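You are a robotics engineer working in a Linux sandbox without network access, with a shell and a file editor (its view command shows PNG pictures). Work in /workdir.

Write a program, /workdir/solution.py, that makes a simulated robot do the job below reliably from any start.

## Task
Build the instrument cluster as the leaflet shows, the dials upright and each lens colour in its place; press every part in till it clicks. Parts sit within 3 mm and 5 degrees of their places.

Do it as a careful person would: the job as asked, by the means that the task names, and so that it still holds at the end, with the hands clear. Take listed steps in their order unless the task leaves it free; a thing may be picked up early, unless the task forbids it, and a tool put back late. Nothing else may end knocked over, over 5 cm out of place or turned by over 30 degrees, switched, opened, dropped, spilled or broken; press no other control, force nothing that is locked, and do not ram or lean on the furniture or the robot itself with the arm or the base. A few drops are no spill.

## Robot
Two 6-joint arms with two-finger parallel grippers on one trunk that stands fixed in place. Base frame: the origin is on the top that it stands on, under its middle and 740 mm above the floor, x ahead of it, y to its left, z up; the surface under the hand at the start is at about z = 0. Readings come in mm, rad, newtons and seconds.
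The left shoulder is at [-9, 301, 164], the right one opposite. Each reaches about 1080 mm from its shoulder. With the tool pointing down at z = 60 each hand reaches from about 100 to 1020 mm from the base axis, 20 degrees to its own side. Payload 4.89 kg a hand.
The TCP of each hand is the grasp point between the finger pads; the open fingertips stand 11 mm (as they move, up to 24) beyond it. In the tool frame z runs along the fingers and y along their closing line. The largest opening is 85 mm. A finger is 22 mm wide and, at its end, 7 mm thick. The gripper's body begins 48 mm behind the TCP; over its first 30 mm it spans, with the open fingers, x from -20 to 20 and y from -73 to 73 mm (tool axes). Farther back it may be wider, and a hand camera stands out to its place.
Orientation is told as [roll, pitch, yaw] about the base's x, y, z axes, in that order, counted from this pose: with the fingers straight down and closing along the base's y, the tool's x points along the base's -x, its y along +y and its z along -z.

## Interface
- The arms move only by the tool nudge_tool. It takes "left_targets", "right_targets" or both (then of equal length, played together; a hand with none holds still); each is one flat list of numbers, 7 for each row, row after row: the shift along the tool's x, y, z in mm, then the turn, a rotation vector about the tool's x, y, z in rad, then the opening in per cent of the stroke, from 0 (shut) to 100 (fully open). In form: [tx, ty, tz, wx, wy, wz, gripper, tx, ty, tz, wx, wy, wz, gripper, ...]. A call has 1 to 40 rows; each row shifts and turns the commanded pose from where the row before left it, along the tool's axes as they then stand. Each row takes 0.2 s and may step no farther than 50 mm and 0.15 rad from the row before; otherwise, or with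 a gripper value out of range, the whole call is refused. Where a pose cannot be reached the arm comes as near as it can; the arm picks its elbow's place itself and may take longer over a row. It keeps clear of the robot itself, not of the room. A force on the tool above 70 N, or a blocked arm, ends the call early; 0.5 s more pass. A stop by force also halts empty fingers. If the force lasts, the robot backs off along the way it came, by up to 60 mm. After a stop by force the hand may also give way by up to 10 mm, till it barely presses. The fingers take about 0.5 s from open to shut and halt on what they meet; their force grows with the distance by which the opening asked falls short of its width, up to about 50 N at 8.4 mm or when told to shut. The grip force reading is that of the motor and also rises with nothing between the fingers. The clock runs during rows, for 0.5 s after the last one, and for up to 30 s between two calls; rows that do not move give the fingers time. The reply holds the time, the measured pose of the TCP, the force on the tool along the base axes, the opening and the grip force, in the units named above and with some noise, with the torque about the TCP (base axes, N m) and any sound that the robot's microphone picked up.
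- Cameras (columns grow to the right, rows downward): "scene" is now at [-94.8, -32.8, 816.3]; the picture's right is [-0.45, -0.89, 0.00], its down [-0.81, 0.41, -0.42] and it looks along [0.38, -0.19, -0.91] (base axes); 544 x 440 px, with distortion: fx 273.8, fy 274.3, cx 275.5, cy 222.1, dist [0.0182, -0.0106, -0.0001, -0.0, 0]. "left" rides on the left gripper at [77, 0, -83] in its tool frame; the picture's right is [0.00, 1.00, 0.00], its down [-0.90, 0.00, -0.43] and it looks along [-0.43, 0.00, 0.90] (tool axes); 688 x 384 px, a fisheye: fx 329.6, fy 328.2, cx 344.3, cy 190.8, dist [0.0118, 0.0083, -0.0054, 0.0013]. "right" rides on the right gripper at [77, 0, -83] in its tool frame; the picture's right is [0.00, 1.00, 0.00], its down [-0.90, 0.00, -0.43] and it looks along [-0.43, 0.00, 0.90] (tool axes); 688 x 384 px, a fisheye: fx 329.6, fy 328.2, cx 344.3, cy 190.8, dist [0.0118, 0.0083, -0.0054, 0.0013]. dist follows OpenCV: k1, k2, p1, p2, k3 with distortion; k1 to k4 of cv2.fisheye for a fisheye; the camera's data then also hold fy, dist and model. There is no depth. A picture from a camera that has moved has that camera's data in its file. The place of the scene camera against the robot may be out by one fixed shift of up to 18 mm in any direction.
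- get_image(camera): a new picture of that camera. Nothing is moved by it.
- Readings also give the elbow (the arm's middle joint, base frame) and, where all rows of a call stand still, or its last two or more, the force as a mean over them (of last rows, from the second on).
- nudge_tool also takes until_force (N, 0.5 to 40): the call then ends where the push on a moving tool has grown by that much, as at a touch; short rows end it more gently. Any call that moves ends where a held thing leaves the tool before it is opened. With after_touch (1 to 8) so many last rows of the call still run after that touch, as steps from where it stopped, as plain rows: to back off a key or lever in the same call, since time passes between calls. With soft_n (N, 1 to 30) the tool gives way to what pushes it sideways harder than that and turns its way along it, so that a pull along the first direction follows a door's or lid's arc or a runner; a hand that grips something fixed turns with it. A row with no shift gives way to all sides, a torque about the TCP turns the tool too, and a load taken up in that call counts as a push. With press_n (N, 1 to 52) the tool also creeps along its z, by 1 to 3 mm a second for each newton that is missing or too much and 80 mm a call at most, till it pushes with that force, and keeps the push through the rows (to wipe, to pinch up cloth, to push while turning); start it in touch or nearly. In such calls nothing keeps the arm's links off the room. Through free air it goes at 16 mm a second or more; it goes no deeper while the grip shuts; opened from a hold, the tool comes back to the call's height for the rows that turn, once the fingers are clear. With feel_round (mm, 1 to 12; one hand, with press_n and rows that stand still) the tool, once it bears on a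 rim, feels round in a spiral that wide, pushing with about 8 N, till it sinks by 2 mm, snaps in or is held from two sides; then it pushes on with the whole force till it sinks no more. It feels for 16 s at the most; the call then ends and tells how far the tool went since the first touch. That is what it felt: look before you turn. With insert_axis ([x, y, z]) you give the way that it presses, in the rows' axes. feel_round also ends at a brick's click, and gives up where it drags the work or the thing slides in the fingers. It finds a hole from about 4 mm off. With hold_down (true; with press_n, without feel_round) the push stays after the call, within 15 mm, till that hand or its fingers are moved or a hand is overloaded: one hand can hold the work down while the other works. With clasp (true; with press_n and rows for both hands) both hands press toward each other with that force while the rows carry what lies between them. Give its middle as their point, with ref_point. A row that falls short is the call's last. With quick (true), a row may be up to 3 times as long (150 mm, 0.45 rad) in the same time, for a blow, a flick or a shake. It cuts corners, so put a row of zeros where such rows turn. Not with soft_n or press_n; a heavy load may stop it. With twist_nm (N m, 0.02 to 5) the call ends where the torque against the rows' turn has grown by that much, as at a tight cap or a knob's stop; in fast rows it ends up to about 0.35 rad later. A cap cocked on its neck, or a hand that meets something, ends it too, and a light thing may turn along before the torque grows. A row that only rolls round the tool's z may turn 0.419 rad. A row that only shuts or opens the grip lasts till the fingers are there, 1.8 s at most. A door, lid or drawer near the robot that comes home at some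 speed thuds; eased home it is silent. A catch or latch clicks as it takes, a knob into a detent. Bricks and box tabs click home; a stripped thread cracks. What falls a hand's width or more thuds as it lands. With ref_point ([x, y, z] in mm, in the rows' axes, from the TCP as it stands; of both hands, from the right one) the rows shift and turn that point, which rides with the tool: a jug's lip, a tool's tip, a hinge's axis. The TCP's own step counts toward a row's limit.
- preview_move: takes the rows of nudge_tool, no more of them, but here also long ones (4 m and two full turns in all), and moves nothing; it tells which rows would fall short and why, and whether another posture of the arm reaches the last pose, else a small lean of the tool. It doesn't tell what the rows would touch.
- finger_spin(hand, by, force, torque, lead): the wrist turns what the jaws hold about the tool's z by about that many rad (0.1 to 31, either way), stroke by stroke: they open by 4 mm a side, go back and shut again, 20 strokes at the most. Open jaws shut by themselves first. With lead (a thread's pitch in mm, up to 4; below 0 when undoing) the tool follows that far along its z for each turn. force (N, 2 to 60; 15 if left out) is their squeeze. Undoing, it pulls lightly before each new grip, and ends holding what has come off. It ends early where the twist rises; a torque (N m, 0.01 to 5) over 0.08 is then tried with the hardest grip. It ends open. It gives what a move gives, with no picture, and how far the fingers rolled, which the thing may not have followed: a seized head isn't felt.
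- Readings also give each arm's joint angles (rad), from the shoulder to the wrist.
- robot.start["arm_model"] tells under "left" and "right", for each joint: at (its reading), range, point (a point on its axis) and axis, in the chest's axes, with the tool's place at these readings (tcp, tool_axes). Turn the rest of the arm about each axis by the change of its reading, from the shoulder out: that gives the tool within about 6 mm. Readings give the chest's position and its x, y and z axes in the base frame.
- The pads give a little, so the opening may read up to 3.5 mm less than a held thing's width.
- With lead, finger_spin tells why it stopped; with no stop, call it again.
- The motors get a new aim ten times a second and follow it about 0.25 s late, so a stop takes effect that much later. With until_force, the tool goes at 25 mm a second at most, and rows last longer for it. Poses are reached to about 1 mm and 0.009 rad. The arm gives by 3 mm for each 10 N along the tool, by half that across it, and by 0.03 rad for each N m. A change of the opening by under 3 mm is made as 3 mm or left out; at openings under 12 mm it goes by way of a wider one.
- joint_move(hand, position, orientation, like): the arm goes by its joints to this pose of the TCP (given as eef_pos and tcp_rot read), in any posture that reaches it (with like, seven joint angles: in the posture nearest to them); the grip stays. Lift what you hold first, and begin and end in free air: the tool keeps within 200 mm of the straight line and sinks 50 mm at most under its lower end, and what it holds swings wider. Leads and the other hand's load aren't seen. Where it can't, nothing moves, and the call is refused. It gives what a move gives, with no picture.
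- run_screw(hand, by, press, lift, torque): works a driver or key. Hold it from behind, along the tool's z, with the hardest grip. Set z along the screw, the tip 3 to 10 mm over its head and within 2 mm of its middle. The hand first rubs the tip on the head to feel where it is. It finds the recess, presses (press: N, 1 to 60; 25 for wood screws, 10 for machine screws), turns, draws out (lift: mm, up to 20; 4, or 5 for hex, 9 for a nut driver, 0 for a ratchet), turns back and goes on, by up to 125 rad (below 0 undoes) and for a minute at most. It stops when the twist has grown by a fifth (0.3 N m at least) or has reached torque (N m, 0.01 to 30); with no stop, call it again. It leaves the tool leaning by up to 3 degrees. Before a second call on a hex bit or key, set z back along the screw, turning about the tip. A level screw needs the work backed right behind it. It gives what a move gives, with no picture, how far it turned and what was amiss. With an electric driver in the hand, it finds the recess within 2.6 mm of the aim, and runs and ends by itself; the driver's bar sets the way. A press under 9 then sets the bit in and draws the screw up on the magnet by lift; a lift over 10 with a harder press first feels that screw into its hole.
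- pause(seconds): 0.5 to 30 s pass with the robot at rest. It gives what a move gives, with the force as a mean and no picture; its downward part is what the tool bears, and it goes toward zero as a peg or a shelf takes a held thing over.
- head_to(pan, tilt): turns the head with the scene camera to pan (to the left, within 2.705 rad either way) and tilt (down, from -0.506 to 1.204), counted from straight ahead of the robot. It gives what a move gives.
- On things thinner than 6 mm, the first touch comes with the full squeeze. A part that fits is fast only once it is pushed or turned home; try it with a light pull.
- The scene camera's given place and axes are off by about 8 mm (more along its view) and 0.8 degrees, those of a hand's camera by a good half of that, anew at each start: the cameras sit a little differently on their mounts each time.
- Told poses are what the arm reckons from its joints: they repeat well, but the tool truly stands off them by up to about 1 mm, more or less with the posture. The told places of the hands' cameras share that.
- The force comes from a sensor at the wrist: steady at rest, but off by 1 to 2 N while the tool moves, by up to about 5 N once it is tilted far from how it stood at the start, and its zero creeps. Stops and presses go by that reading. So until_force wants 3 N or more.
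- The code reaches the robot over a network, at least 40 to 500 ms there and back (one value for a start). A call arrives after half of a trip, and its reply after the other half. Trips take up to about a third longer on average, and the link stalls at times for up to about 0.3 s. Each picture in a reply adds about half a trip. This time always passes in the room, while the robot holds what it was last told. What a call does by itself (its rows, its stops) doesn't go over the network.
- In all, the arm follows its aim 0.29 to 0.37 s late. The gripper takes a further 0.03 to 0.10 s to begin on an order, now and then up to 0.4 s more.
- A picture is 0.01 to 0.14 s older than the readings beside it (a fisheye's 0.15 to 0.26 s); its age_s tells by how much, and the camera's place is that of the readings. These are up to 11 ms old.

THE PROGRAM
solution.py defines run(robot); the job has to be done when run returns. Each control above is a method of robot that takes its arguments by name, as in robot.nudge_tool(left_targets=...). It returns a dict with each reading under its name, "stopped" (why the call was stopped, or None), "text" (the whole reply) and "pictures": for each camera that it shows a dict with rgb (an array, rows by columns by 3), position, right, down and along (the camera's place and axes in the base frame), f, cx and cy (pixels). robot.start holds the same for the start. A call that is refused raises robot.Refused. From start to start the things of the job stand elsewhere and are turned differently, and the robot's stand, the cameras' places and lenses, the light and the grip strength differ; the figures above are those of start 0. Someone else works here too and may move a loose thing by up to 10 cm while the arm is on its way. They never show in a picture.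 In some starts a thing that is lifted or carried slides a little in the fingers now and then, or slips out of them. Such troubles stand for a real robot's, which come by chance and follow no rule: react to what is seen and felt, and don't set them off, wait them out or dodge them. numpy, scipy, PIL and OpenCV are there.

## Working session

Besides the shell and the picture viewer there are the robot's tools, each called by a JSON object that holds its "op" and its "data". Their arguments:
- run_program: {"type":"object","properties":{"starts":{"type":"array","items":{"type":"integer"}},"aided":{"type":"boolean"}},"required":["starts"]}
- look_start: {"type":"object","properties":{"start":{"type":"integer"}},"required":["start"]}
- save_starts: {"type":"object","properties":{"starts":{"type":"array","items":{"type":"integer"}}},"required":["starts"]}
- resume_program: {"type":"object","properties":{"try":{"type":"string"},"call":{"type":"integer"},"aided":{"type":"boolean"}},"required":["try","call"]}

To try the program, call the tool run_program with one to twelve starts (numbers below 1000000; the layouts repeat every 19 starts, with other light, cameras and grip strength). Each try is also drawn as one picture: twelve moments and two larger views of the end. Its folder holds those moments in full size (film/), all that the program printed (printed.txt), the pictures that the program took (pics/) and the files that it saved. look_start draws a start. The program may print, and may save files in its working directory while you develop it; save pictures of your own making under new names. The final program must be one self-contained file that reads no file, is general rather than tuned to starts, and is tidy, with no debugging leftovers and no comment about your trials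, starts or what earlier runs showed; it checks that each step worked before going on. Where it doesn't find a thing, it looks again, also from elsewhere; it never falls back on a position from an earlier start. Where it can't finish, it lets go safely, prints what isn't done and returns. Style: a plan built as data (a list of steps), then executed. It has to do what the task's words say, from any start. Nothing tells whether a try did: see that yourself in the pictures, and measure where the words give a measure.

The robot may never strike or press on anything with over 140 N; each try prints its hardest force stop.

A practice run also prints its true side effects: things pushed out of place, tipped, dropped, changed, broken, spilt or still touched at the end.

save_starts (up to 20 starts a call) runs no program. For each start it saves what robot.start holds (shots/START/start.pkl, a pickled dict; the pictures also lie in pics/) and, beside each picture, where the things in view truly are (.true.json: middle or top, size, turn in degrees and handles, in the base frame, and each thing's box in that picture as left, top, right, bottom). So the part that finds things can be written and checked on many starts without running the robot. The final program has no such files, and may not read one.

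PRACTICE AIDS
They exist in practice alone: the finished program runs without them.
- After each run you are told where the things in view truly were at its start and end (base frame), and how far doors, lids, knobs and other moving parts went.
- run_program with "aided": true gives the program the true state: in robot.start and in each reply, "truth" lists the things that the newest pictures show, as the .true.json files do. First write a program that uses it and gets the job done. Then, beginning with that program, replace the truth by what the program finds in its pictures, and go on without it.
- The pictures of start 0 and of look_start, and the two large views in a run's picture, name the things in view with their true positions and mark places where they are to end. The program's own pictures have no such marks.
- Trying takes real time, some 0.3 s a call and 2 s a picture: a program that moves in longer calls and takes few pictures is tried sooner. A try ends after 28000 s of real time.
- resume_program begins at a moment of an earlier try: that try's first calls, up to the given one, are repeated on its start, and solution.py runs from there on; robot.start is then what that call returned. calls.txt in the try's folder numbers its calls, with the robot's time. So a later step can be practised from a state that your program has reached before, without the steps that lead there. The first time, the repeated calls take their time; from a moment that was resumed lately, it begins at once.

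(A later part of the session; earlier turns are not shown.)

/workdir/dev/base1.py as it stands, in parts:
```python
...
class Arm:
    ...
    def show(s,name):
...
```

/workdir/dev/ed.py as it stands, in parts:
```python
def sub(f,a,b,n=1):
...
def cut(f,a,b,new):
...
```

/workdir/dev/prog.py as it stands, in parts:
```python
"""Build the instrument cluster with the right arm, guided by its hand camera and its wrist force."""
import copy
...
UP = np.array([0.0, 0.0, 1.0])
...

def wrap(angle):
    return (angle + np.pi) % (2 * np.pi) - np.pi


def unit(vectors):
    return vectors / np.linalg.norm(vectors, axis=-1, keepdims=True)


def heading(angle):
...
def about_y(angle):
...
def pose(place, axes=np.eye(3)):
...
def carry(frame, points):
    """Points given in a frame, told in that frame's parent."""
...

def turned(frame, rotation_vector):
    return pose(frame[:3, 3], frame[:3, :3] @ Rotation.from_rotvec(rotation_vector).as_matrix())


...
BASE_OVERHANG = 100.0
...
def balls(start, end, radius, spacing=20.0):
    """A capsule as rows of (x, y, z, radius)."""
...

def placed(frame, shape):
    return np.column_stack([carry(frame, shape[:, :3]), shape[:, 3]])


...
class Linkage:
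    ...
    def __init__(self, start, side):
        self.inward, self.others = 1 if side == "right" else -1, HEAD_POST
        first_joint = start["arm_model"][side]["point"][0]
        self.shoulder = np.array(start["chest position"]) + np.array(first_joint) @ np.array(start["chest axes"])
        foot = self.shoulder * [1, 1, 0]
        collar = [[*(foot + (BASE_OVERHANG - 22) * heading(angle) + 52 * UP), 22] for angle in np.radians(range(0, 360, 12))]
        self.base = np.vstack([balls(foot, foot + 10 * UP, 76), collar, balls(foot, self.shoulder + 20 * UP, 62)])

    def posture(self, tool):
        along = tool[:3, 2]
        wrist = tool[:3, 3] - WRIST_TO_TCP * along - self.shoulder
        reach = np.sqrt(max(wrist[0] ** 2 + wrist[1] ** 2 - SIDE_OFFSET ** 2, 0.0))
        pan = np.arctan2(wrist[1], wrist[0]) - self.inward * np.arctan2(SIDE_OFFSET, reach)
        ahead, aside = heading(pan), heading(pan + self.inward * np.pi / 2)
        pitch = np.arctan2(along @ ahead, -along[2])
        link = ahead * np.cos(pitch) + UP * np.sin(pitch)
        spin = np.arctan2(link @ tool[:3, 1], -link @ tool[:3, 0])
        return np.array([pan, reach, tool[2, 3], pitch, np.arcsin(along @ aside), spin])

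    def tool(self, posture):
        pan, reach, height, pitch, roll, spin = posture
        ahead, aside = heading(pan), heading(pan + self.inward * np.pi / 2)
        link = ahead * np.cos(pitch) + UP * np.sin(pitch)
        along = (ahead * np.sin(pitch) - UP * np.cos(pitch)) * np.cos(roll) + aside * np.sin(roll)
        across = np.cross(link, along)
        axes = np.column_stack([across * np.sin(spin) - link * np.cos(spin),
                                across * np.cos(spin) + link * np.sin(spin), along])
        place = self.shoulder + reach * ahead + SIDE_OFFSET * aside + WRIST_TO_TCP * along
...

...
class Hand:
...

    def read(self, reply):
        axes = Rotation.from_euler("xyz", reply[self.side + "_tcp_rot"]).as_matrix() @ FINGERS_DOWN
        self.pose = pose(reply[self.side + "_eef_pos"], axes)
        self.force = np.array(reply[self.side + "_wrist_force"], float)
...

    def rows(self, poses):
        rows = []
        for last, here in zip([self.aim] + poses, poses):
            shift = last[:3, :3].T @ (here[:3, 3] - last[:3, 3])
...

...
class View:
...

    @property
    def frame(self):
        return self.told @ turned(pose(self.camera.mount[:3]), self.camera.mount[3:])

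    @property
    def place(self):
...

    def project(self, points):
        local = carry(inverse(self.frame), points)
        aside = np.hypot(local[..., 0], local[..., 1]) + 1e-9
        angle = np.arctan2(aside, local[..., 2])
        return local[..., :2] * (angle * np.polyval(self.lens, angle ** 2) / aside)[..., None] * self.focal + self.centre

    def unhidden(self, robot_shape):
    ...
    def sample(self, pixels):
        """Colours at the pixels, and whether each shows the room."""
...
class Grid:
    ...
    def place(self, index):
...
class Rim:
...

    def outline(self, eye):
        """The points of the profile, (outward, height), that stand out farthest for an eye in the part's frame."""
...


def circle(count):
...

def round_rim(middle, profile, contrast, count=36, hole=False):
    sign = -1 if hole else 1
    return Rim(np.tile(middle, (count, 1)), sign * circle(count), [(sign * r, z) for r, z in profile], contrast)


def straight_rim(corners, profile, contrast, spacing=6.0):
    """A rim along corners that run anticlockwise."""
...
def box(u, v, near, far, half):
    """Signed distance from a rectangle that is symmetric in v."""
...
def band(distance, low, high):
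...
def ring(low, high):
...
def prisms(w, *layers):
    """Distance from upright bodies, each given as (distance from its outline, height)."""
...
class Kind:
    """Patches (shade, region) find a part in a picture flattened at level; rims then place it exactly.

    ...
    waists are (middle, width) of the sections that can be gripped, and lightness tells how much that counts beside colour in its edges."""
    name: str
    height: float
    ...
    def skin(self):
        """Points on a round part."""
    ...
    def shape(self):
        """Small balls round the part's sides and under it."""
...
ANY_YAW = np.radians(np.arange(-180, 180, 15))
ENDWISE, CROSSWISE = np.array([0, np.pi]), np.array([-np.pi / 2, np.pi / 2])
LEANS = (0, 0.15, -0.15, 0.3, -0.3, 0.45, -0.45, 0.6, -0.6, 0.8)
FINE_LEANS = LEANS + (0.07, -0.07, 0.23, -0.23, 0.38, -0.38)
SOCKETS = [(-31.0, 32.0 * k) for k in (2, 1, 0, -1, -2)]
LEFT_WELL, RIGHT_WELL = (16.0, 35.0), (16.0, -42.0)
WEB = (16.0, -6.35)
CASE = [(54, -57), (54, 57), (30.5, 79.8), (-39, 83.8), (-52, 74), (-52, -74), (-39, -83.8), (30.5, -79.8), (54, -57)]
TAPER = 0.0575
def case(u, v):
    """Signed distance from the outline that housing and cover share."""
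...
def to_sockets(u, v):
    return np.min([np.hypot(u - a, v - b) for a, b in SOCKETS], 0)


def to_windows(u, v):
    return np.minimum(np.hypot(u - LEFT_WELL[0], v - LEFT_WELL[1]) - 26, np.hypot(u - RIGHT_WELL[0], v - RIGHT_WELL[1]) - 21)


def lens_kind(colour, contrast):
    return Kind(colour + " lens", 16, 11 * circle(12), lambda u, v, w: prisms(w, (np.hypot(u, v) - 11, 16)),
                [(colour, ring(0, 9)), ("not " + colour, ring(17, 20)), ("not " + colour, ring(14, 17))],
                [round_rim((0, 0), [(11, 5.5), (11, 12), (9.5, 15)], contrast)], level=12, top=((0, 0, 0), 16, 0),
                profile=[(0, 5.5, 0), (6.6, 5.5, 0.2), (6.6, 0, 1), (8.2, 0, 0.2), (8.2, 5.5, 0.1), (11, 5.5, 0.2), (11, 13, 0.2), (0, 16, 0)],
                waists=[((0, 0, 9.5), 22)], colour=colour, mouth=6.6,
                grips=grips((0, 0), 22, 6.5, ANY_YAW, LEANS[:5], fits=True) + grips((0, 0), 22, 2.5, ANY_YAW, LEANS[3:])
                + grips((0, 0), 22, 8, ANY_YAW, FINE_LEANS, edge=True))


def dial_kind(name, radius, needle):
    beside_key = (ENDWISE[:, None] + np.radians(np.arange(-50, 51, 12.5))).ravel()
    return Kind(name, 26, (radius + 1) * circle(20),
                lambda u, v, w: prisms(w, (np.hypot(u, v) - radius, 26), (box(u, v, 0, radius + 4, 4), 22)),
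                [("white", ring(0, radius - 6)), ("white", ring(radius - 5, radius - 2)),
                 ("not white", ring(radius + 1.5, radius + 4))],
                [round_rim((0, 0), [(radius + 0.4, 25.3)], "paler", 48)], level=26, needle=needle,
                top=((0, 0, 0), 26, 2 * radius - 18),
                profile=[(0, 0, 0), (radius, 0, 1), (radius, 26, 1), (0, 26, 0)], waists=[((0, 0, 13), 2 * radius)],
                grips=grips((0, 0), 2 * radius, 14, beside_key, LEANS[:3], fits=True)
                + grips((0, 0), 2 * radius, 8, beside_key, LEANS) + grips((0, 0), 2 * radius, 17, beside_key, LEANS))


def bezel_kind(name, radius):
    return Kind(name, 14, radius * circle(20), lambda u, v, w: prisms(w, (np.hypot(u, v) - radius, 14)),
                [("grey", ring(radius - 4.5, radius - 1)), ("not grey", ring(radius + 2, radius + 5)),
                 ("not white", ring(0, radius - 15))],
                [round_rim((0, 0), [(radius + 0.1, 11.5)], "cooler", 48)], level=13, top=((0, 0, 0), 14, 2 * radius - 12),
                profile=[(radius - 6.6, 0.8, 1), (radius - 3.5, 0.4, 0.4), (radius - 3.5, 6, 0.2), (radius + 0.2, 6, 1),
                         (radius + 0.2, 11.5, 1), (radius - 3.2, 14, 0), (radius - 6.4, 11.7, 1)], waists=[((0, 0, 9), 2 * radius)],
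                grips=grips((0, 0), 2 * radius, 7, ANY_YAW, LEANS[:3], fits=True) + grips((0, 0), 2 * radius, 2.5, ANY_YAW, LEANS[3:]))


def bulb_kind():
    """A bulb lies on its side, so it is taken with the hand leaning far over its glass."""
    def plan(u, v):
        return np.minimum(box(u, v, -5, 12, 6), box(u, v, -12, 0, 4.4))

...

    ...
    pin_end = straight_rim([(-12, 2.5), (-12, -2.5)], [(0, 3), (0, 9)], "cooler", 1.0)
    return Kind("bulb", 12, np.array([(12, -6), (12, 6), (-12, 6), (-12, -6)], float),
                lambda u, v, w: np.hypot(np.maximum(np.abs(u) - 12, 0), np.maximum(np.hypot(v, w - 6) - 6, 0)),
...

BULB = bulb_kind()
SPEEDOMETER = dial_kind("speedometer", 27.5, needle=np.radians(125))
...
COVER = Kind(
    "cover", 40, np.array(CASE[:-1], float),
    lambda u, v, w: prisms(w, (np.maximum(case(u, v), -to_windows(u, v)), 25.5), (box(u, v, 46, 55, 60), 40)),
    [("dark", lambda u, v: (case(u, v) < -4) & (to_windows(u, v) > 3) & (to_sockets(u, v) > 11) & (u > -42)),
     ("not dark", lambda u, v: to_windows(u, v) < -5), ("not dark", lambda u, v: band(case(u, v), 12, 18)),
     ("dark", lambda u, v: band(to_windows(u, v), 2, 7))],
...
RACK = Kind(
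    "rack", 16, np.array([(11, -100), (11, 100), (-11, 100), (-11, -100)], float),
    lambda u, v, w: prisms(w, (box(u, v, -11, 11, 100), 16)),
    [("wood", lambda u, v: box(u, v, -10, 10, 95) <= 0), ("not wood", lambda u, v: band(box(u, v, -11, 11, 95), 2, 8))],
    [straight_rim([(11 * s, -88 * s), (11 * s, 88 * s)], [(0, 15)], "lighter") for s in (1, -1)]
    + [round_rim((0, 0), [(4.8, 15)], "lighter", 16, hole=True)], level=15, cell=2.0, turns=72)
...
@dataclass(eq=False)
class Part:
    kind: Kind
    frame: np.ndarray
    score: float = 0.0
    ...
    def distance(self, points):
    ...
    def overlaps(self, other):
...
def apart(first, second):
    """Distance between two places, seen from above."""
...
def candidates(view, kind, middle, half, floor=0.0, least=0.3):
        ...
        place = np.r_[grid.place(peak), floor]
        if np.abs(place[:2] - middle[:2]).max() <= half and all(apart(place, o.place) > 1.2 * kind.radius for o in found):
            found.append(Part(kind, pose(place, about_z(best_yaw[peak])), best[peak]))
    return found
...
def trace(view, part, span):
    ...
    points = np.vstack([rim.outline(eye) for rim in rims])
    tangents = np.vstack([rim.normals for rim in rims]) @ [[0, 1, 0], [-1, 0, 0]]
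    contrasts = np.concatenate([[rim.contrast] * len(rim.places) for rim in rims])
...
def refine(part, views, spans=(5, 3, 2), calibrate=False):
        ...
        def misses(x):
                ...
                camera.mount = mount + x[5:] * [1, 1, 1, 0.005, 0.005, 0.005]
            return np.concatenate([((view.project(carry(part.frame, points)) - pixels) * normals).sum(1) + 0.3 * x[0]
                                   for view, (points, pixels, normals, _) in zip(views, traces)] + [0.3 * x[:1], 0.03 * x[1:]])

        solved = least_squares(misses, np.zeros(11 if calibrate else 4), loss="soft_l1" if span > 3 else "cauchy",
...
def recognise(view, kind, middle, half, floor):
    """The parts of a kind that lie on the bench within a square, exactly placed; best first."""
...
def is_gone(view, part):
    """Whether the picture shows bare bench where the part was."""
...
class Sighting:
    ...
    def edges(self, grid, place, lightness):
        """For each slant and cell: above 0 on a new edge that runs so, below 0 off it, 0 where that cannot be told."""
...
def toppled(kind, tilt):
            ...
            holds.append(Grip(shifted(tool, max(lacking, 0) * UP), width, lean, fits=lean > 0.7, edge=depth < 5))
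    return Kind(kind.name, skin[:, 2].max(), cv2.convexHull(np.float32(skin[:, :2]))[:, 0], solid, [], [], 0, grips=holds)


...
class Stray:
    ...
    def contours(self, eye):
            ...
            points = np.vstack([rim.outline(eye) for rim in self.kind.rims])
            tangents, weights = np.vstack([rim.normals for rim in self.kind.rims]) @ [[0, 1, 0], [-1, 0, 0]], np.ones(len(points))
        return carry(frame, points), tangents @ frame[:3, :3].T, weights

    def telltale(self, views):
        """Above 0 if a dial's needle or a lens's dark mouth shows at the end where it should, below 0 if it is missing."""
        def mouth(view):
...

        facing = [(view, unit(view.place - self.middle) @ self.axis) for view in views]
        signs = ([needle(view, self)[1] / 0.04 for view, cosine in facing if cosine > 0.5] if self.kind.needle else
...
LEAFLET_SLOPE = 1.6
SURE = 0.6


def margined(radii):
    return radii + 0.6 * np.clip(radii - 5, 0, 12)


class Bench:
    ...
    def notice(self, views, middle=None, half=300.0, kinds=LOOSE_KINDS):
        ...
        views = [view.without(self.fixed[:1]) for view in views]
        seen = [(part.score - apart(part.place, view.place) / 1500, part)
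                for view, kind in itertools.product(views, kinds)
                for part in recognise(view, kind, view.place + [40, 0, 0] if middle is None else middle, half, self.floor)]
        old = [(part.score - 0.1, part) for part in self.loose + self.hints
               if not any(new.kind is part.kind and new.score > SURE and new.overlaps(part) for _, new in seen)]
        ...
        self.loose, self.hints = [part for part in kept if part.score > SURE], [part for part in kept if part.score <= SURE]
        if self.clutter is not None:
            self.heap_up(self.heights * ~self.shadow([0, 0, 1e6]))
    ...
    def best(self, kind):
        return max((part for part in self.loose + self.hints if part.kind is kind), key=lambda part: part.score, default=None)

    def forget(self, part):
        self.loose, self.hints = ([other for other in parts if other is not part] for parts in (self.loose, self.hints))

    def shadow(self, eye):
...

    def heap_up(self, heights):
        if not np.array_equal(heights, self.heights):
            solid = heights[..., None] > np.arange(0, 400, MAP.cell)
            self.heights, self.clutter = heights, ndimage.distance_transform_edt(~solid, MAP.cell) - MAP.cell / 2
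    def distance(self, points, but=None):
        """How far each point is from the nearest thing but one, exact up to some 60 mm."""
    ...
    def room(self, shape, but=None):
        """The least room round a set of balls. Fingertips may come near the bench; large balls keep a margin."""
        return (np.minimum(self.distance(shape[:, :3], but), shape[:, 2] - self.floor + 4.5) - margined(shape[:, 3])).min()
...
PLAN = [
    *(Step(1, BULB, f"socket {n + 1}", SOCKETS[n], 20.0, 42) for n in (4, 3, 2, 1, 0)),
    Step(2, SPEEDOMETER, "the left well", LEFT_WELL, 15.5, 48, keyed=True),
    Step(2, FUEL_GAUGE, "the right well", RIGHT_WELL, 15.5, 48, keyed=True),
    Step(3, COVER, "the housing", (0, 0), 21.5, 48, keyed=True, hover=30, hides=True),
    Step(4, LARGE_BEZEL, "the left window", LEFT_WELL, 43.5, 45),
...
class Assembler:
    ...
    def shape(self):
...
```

```bash
cd /workdir/dev; cp prog.py /tmp/prog_before.py; rm -rf /tmp/src_ctx_c; cp -r ../src /tmp/src_ctx_c; python - <<'EOF'
from ed import *
# a, b
sub('a_geometry.py','''"""Build the instrument cluster with the right arm, guided by its hand camera and its wrist force."""''','''"""Build the instrument cluster with the right arm, guided by its hand camera, its wrist force and the clicks.

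PLAN lists the parts in the leaflet's order. For each one the Assembler finds it, takes it (laying it down
for a better grip if need be), feels it into its place and pushes until it clicks. A part that falls or does
not go in is searched for, set right and tried again."""''')
cut('a_geometry.py','def wrap(angle):','def unit(','')
sub('a_geometry.py','''def turned(frame, rotation_vector):
''','''def turned(frame, rotation_vector):
    """The frame turned about its own axes."""
''')
sub('b_arm.py','''        collar = [[*(foot + (BASE_OVERHANG - 22) * heading(angle) + 52 * UP), 22] for angle in np.radians(range(0, 360, 12))]
''','''        collar = [[*(foot + (BASE_OVERHANG - 22) * heading(angle) + 52 * UP), 22]
                  for angle in np.radians(range(0, 360, 12))]
''')
sub('b_arm.py','''def placed(frame, shape):
''','''def placed(frame, shape):
    """Balls given in a frame, told in that frame's parent."""
''')
sub('b_arm.py','''    def posture(self, tool):
''','''    def posture(self, tool):
        """The posture in which the tool has this pose."""
''')
sub('b_arm.py','''    def tool(self, posture):
''','''    def tool(self, posture):
        """The tool's pose in this posture."""
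''')
sub('b_arm.py','''    def read(self, reply):
''','''    def read(self, reply):
        """Take over a reply's readings and count the sounds in it."""
''')
sub('b_arm.py','''    def rows(self, poses):
''','''    def rows(self, poses):
        """The argument that makes the robot go through the poses."""
''')
# c
sub('c_view.py','''        return local[..., :2] * (angle * np.polyval(self.lens, angle ** 2) / aside)[..., None] * self.focal + self.centre
''','''        bent = angle * np.polyval(self.lens, angle ** 2)
        return local[..., :2] * (bent / aside)[..., None] * self.focal + self.centre
''')
sub('c_view.py','''    def project(self, points):
''','''    def project(self, points):
        """The pixels at which points of the room show."""
''')
# d
cut('d_parts.py','''    """Patches (shade, region) find''','    name: str','''    """What all parts of one kind have in common.

    Patches (shade, region) find a part in a picture flattened at level; rims then place it exactly.
    Top tells where the fingertips can stand on it: over which point, how far over it and how far apart.
    The rest serves for a part that has fallen. Stood upright, a round one has a profile of (radius, height,
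    how clearly that edge shows within the outline) and waists (middle, width) at which it can be gripped;
    lightness tells how much that counts beside colour in its edges."""
''')
cut('d_parts.py','def to_windows(','BULB = bulb_kind()','''def to_windows(u, v):
    return np.minimum(np.hypot(u - LEFT_WELL[0], v - LEFT_WELL[1]) - 26,
                      np.hypot(u - RIGHT_WELL[0], v - RIGHT_WELL[1]) - 21)


def lens_kind(colour, contrast):
    """A lens is a coloured dome on a hollow stem."""
    return Kind(
        colour + " lens", 16, 11 * circle(12),
        solid=lambda u, v, w: prisms(w, (np.hypot(u, v) - 11, 16)),
        patches=[(colour, ring(0, 9)), ("not " + colour, ring(17, 20)), ("not " + colour, ring(14, 17))],
        rims=[round_rim((0, 0), [(11, 5.5), (11, 12), (9.5, 15)], contrast)],
        level=12, top=((0, 0, 0), 16, 0), colour=colour, mouth=6.6,
        profile=[(0, 5.5, 0), (6.6, 5.5, 0.2), (6.6, 0, 1), (8.2, 0, 0.2), (8.2, 5.5, 0.1), (11, 5.5, 0.2),
                 (11, 13, 0.2), (0, 16, 0)],
        waists=[((0, 0, 9.5), 22)],
        grips=[*grips((0, 0), 22, 6.5, ANY_YAW, LEANS[:5], fits=True),
               *grips((0, 0), 22, 2.5, ANY_YAW, LEANS[3:]),
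               *grips((0, 0), 22, 8, ANY_YAW, FINE_LEANS, edge=True)])


def dial_kind(name, radius, needle):
    """A dial has a key at twelve o'clock; its needle rests at a fixed angle from there."""
    beside_key = (ENDWISE[:, None] + np.radians(np.arange(-50, 51, 12.5))).ravel()
    return Kind(
        name, 26, (radius + 1) * circle(20),
        solid=lambda u, v, w: prisms(w, (np.hypot(u, v) - radius, 26), (box(u, v, 0, radius + 4, 4), 22)),
        patches=[("white", ring(0, radius - 6)), ("white", ring(radius - 5, radius - 2)),
                 ("not white", ring(radius + 1.5, radius + 4))],
        rims=[round_rim((0, 0), [(radius + 0.4, 25.3)], "paler", 48)],
        level=26, top=((0, 0, 0), 26, 2 * radius - 18), needle=needle,
        profile=[(0, 0, 0), (radius, 0, 1), (radius, 26, 1), (0, 26, 0)],
        waists=[((0, 0, 13), 2 * radius)],
        grips=[*grips((0, 0), 2 * radius, 14, beside_key, LEANS[:3], fits=True),
               *grips((0, 0), 2 * radius, 8, beside_key, LEANS),
               *grips((0, 0), 2 * radius, 17, beside_key, LEANS)])


def bezel_kind(name, radius):
    """A bezel is a chrome ring on a narrower collar."""
    return Kind(
        name, 14, radius * circle(20),
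        solid=lambda u, v, w: prisms(w, (np.hypot(u, v) - radius, 14)),
        patches=[("grey", ring(radius - 4.5, radius - 1)), ("not grey", ring(radius + 2, radius + 5)),
                 ("not white", ring(0, radius - 15))],
        rims=[round_rim((0, 0), [(radius + 0.1, 11.5)], "cooler", 48)],
        level=13, top=((0, 0, 0), 14, 2 * radius - 12),
        profile=[(radius - 6.6, 0.8, 1), (radius - 3.5, 0.4, 0.4), (radius - 3.5, 6, 0.2), (radius + 0.2, 6, 1),
                 (radius + 0.2, 11.5, 1), (radius - 3.2, 14, 0), (radius - 6.4, 11.7, 1)],
        waists=[((0, 0, 9), 2 * radius)],
        grips=[*grips((0, 0), 2 * radius, 7, ANY_YAW, LEANS[:3], fits=True),
               *grips((0, 0), 2 * radius, 2.5, ANY_YAW, LEANS[3:])])


def bulb_kind():
    """A bulb lies on its side, so it is taken with the hand leaning far over its glass."""
    def plan(u, v):
        return np.minimum(box(u, v, -5, 12, 6), box(u, v, -12, 0, 4.4))

    def flanks(first, last, radius):
        section, line = [(radius * a, 6 + radius * b) for a, b in circle(24)], [(first, 0), (last, 0)]
        return [straight_rim(ends, section, "cooler", 1.5) for ends in (line, line[::-1])]

    low = functools.partial(grips, rise=2.0)
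    return Kind(
        "bulb", 12, np.array([(12, -6), (12, 6), (-12, 6), (-12, -6)], float),
        solid=lambda u, v, w: np.hypot(np.maximum(np.abs(u) - 12, 0), np.maximum(np.hypot(v, w - 6) - 6, 0)),
        patches=[("white", lambda u, v: box(u, v, 0, 10, 4.5) <= 0),
                 ("grey", lambda u, v: box(u, v, -10.5, 0, 3) <= 0),
                 ("not grey", lambda u, v: band(plan(u, v), 2.5, 5))],
        rims=[*flanks(-3, 12, 6), *flanks(-12, -5, 3.9),
              straight_rim([(-1, -3), (-1, 3)], [(0, 11.8)], "cooler", 1.0),
              straight_rim([(-12, 2.5), (-12, -2.5)], [(0, 3), (0, 9)], "cooler", 1.0)],
        level=6, cell=1.2, turns=16, top=((6, 0, 6), 6, 0), lightness=0.12,
        upright=pose([6, 0, 12], about_y(-np.pi / 2)),
        profile=[(0, 0, 0), (3.3, 0, 0), (4, 1, 0), (4, 8, 0), (6, 8, 0.3), (6, 12, 1), (6, 20, 0), (5.4, 22, 0),
                 (3.8, 23.2, 0), (0, 24, 0)],
        waists=[((7, 0, 6), 12), ((1, 0, 6), 12), ((-9, 0, 6), 9)],
        grips=[*low((4.2, 0), 12, 1.2, [0], [1.05], fits=True),
               *low((0, 0), 24, 1.5, CROSSWISE, LEANS),
               *low((0, 0), 24, 1.5, CROSSWISE, FINE_LEANS, edge=True),
               *low((5, 0), 12, 1.5, ENDWISE, LEANS),
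               *low((8, 0), 12, 1.5, ENDWISE, FINE_LEANS, edge=True),
               *low((2, 0), 12, 1.5, ENDWISE, FINE_LEANS, edge=True),
               *low((-9, 0), 10.5, 1.5, ENDWISE, FINE_LEANS, edge=True)])


def cover_kind():
    """The cover is taken by the web between its windows, or between a window and the wall."""
    def face(u, v):
        return (case(u, v) < -4) & (to_windows(u, v) > 3) & (to_sockets(u, v) > 11) & (u > -42)

    return Kind(
        "cover", 40, np.array(CASE[:-1], float),
        solid=lambda u, v, w: prisms(w, (np.maximum(case(u, v), -to_windows(u, v)), 25.5), (box(u, v, 46, 55, 60), 40)),
        patches=[("dark", face), ("not dark", lambda u, v: to_windows(u, v) < -5),
                 ("not dark", lambda u, v: band(case(u, v), 12, 18)),
                 ("dark", lambda u, v: band(to_windows(u, v), 2, 7))],
        rims=[round_rim(LEFT_WELL, [(25.7, 24.5)], "cooler", hole=True),
              round_rim(RIGHT_WELL, [(20.7, 24.5)], "cooler", hole=True),
              straight_rim(CASE[1:], [(0, 0), (0, 24.5)], "cooler")],
        level=25, cell=4.0, turns=72, strictness=0.5, top=((*WEB, 0), 25, 0),
        grips=[*grips(WEB, 35.5, 20.5, ENDWISE, [0], fits=True),
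               *grips(WEB, 35.5, 14, ENDWISE, LEANS),
               *grips((-29.8, 35), 44.4, 14, CROSSWISE, LEANS),
               *grips((-27, -42), 50.1, 14, CROSSWISE, LEANS),
               *grips((18, 69.5), 22, 14, ENDWISE - TAPER, LEANS),
               *grips((17.6, -70.2), 20.7, 14, ENDWISE + TAPER, LEANS)])


def housing_kind():
    """The white housing with its sockets and wells, bolted to the bench on a blue plate."""
    def solid(u, v, w):
        outline, bolts = case(u, v), np.hypot(np.abs(u) - 34.3, np.abs(v) - 94.5) - 4
        wall, lip = np.maximum(outline, -7 - outline), np.abs(outline + 5) - 2
        return prisms(w, (box(u, v, -42, 42, 102), 10), (bolts, 14), (outline, 16), (wall, 22), (lip, 26),
                      (to_sockets(u, v) - 8, 27), (np.abs(to_windows(u, v) - 3.8) - 1.5, 23.5))

    plate_end = np.array([(42, 86), (42, 102), (-42, 102), (-42, 86)])
    return Kind(
        "housing", 27,
        np.array([(54, -58), (54, 58), (42, 69), (42, 102), (-42, 102), (-42, 82), (-52, 74),
                  (-52, -74), (-42, -82), (-42, -102), (42, -102), (42, -69)], float),
        solid=solid,
        patches=[("white", lambda u, v: (case(u, v) < -4) & (to_sockets(u, v) > 12)),
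                 ("not white", lambda u, v: to_sockets(u, v) < 7),
                 ("not white", lambda u, v: band(case(u, v), 6, 12)),
                 ("steel blue", lambda u, v: (np.abs(u) < 26) & band(np.abs(v), 90, 99))],
        rims=[*(straight_rim(side, [(0.5, 9.2), (0.5, 21.7), (-4, 26)], "cooler") for side in (CASE[:2], CASE[4:6])),
              *(round_rim(middle, [(7.85, 15.6), (7.85, 26.7)], "darker", 16) for middle in SOCKETS),
              *(straight_rim(side * plate_end, [(-0.3, 0), (-0.3, 9.2)], "cooler") for side in (1, -1))],
        level=22, cell=3.0, turns=72,
        blocks=[(np.array(CASE[:-1], float), 24), (rectangle(42, 102), 10)])


def rack_kind():
    """The wooden strip before the housing, which is only in the way."""
    return Kind(
        "rack", 16, rectangle(11, 100),
        solid=lambda u, v, w: prisms(w, (box(u, v, -11, 11, 100), 16)),
        patches=[("wood", lambda u, v: box(u, v, -10, 10, 95) <= 0),
                 ("not wood", lambda u, v: band(box(u, v, -11, 11, 95), 2, 8))],
        rims=[*(straight_rim(side * np.array([(11, -88), (11, 88)]), [(0, 15)], "lighter") for side in (1, -1)),
              round_rim((0, 0), [(4.8, 15)], "lighter", 16, hole=True)],
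        level=15, cell=2.0, turns=72)


''')
sub('d_parts.py','"bulb", 12, np.array([(12, -6), (12, 6), (-12, 6), (-12, -6)], float),','"bulb", 12, rectangle(12, 6),')
sub('d_parts.py','def round_rim(','''def rectangle(half_length, half_width):
    return np.array([(1.0, -1), (1, 1), (-1, 1), (-1, -1)]) * [half_length, half_width]


def round_rim(''')
cut('d_parts.py','BULB = bulb_kind()',None,'''HOUSING, RACK, COVER, BULB = housing_kind(), rack_kind(), cover_kind(), bulb_kind()
SPEEDOMETER = dial_kind("speedometer", 27.5, needle=np.radians(125))
FUEL_GAUGE = dial_kind("fuel gauge", 22.5, needle=np.radians(65.5))
LARGE_BEZEL, SMALL_BEZEL = bezel_kind("large bezel", 29), bezel_kind("small bezel", 24)
ORANGE_LENS, GREEN_LENS = lens_kind("orange", "warmer"), lens_kind("green", "greener")
BLUE_LENS, RED_LENS = lens_kind("blue", "cooler"), lens_kind("red", "redder")
LOOSE_KINDS = [COVER, SPEEDOMETER, FUEL_GAUGE, LARGE_BEZEL, SMALL_BEZEL,
               ORANGE_LENS, GREEN_LENS, BLUE_LENS, RED_LENS, BULB]
KINDS = {kind.name: kind for kind in LOOSE_KINDS}


''')
sub('d_parts.py','''def round_rim(middle, profile, contrast, count=36, hole=False):
''','''def round_rim(middle, profile, contrast, count=36, hole=False):
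    """A rim round a point; its profile is given as (radius, height)."""
''')
sub('d_parts.py','''    return np.min([np.hypot(u - a, v - b) for a, b in SOCKETS], 0)''','''    """Distance from the nearest socket's middle."""
    return np.min([np.hypot(u - a, v - b) for a, b in SOCKETS], 0)''')
sub('d_parts.py','''def to_windows(u, v):
''','''def to_windows(u, v):
    """Signed distance from the cover's two windows."""
''')
# e_find
sub('e_find.py','''class Part:
''','''class Part:
    """A thing of some kind, where it is, and how surely it was recognised."""
''')
sub('e_find.py','''        if np.abs(place[:2] - middle[:2]).max() <= half and all(apart(place, o.place) > 1.2 * kind.radius for o in found):
''','''        alone = all(apart(place, other.place) > 1.2 * kind.radius for other in found)
        if alone and np.abs(place[:2] - middle[:2]).max() <= half:
''')
sub('e_find.py','''            return np.concatenate([((view.project(carry(part.frame, points)) - pixels) * normals).sum(1) + 0.3 * x[0]
                                   for view, (points, pixels, normals, _) in zip(views, traces)] + [0.3 * x[:1], 0.03 * x[1:]])
''','''            offsets = [((view.project(carry(part.frame, points)) - pixels) * normals).sum(1) + 0.3 * x[0]
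                       for view, (points, pixels, normals, _) in zip(views, traces)]
            return np.concatenate([*offsets, 0.3 * x[:1], 0.03 * x[1:]])
''')
# e_stray
sub('e_stray.py','''    return Kind(kind.name, skin[:, 2].max(), cv2.convexHull(np.float32(skin[:, :2]))[:, 0], solid, [], [], 0, grips=holds)
''','''    outline = cv2.convexHull(np.float32(skin[:, :2]))[:, 0]
    return Kind(kind.name, skin[:, 2].max(), outline, solid, patches=[], rims=[], level=0, grips=holds)
''')
sub('e_stray.py','''            tangents, weights = np.vstack([rim.normals for rim in self.kind.rims]) @ [[0, 1, 0], [-1, 0, 0]], np.ones(len(points))
''','''            tangents, weights = np.vstack([rim.tangents for rim in self.kind.rims]), np.ones(len(points))
''')
sub('e_find.py','np.vstack([rim.normals for rim in rims]) @ [[0, 1, 0], [-1, 0, 0]]','np.vstack([rim.tangents for rim in rims])')
sub('d_parts.py','''    def outline(self, eye):''','''    @property
    def tangents(self):
        return self.normals @ [[0, 1, 0], [-1, 0, 0]]

    def outline(self, eye):''')
cut('e_stray.py','''        """Above 0 if a dial's needle''','        facing = ','''        """Above 0 if a dial's needle or a lens's dark mouth shows at the end where it should, below 0 if not."""
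        def lightness(view, radius):
            channels, _ = view.sample(view.project(carry(self.frame, radius * circle(36) @ np.eye(2, 3)))[None])
            return channels[0, :, 0]

        def mouth(view):
            return np.median(lightness(view, self.kind.mouth + 0.8) - lightness(view, self.kind.mouth - 1.6))

''')
# f
cut('f_bench.py','        old = [(part.score - 0.1','        if self.clutter is not None','''        fresh = [part for _, part in seen if part.score > SURE]
        old = [(part.score - 0.1, part) for part in self.loose + self.hints
               if not any(new.kind is part.kind and new.overlaps(part) for new in fresh)]
        kept = []
        for _, part in sorted(seen + old, key=lambda pair: -pair[0] - (pair[1].score > SURE)):
            taken = any(part.overlaps(other) for other in self.fixed + kept)
            if not taken and not any(is_gone(view, part) for view in views):
                kept.append(part)
        self.loose = [part for part in kept if part.score > SURE]
        self.hints = [part for part in kept if part.score <= SURE]
''')
cut('f_bench.py','        seen = [(part.score - apart','        fresh =','''        middles = [view.place + AHEAD if middle is None else middle for view in views]
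        seen = [(part.score - apart(part.place, view.place) / 1500, part) for view, place in zip(views, middles)
                for kind in kinds for part in recognise(view, kind, place, half, self.floor)]
''')
sub('f_bench.py','SURE = 0.6\n','AHEAD = np.array([40.0, 0.0, 0.0])\nSURE = 0.6\n')
sub('f_bench.py','''def margined(radii):
''','''def margined(radii):
    """Radii of balls, the larger ones with a margin."""
''')
sub('f_bench.py','''        return max((part for part in self.loose + self.hints if part.kind is kind), key=lambda part: part.score, default=None)
''','''        """The most surely seen part of a kind, if there is any."""
        parts = [part for part in self.loose + self.hints if part.kind is kind]
        return max(parts, key=lambda part: part.score, default=None)
''')
sub('f_bench.py','''        self.loose, self.hints = ([other for other in parts if other is not part] for parts in (self.loose, self.hints))
''','''        self.loose = [other for other in self.loose if other is not part]
        self.hints = [other for other in self.hints if other is not part]
''')
sub('f_bench.py','''    def heap_up(self, heights):
''','''    def heap_up(self, heights):
        """Take these as the clutter's heights, and map the distance from it."""
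''')
cut('f_bench.py','        """The least room round a set of balls.',None,'''        """The least room round a set of balls. Fingertips may come near the bench."""
        distances = np.minimum(self.distance(shape[:, :3], but), shape[:, 2] - self.floor + 4.5)
        return (distances - margined(shape[:, 3])).min()


''')
EOF
./build.sh; cd ..; awk 'length>120{print FILENAME":"FNR": "$0}' src/*.py
```

```text
1954 solution.py
src/g_plan.py:136:         return self.ranked([(self.seat(step, yaw), grip) for yaw in ([0.0] if step.keyed else ANY_YAW)], LETTING_GO, GIVE)
src/g_plan.py:178:                 if stance.room > 3 and any(other and other.room > 4 and other.freedom > SURE_FREEDOM for other in again):
src/g_plan.py:203:             lows = [max(least, 0 if loaded and 0 < k < len(track) - 1 else underside(tool)) for k, tool in enumerate(track)]
src/g_plan.py:204:             heights = [next((low + more for more in (0, 8, 18, 28, 40, 55, 80, 130) if clear(raised(tool, low + more))), low)
src/g_plan.py:206:             way = list(map(raised, track, ndimage.grey_dilation(np.array(heights, float), structure=ramps, mode="nearest")))
src/h_work.py:52:         if self.bench.room(self.linkage.links(goal)[1]) < 3 or not self.grip and self.bench.room(placed(goal, self.shape())) < 3:
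src/h_work.py:83:         shape = np.vstack([*self.linkage.links(tool), self.linkage.others, placed(tool, gripper_shape(round(self.hand.width)))])
src/h_work.py:89:         tools = [aimed(place - distance * attitude(yaw, lean) @ CAMERA_AXIS, attitude(yaw, lean)) for yaw, lean, distance in looks]
src/h_work.py:314:         sightings = [Sighting(view, [part for part in known if part not in fixed], before) for view, before, fixed in again]
```

```bash
cd /workdir; wc -l src/*.py; cat dev/build.sh
```

```text
   88 src/a_geometry.py
  207 src/b_arm.py
  126 src/c_view.py
  359 src/d_parts.py
  164 src/e_find.py
  248 src/e_stray.py
   98 src/f_bench.py
  210 src/g_plan.py
  454 src/h_work.py
 1954 total
#!/bin/bash
cd /workdir
cat src/*.py > dev/prog.py
if [ -n "$1" ]; then cat dev/prog.py "$@" > solution.py; else cp dev/prog.py solution.py; fi
python3 -m py_compile solution.py && wc -l solution.py
```

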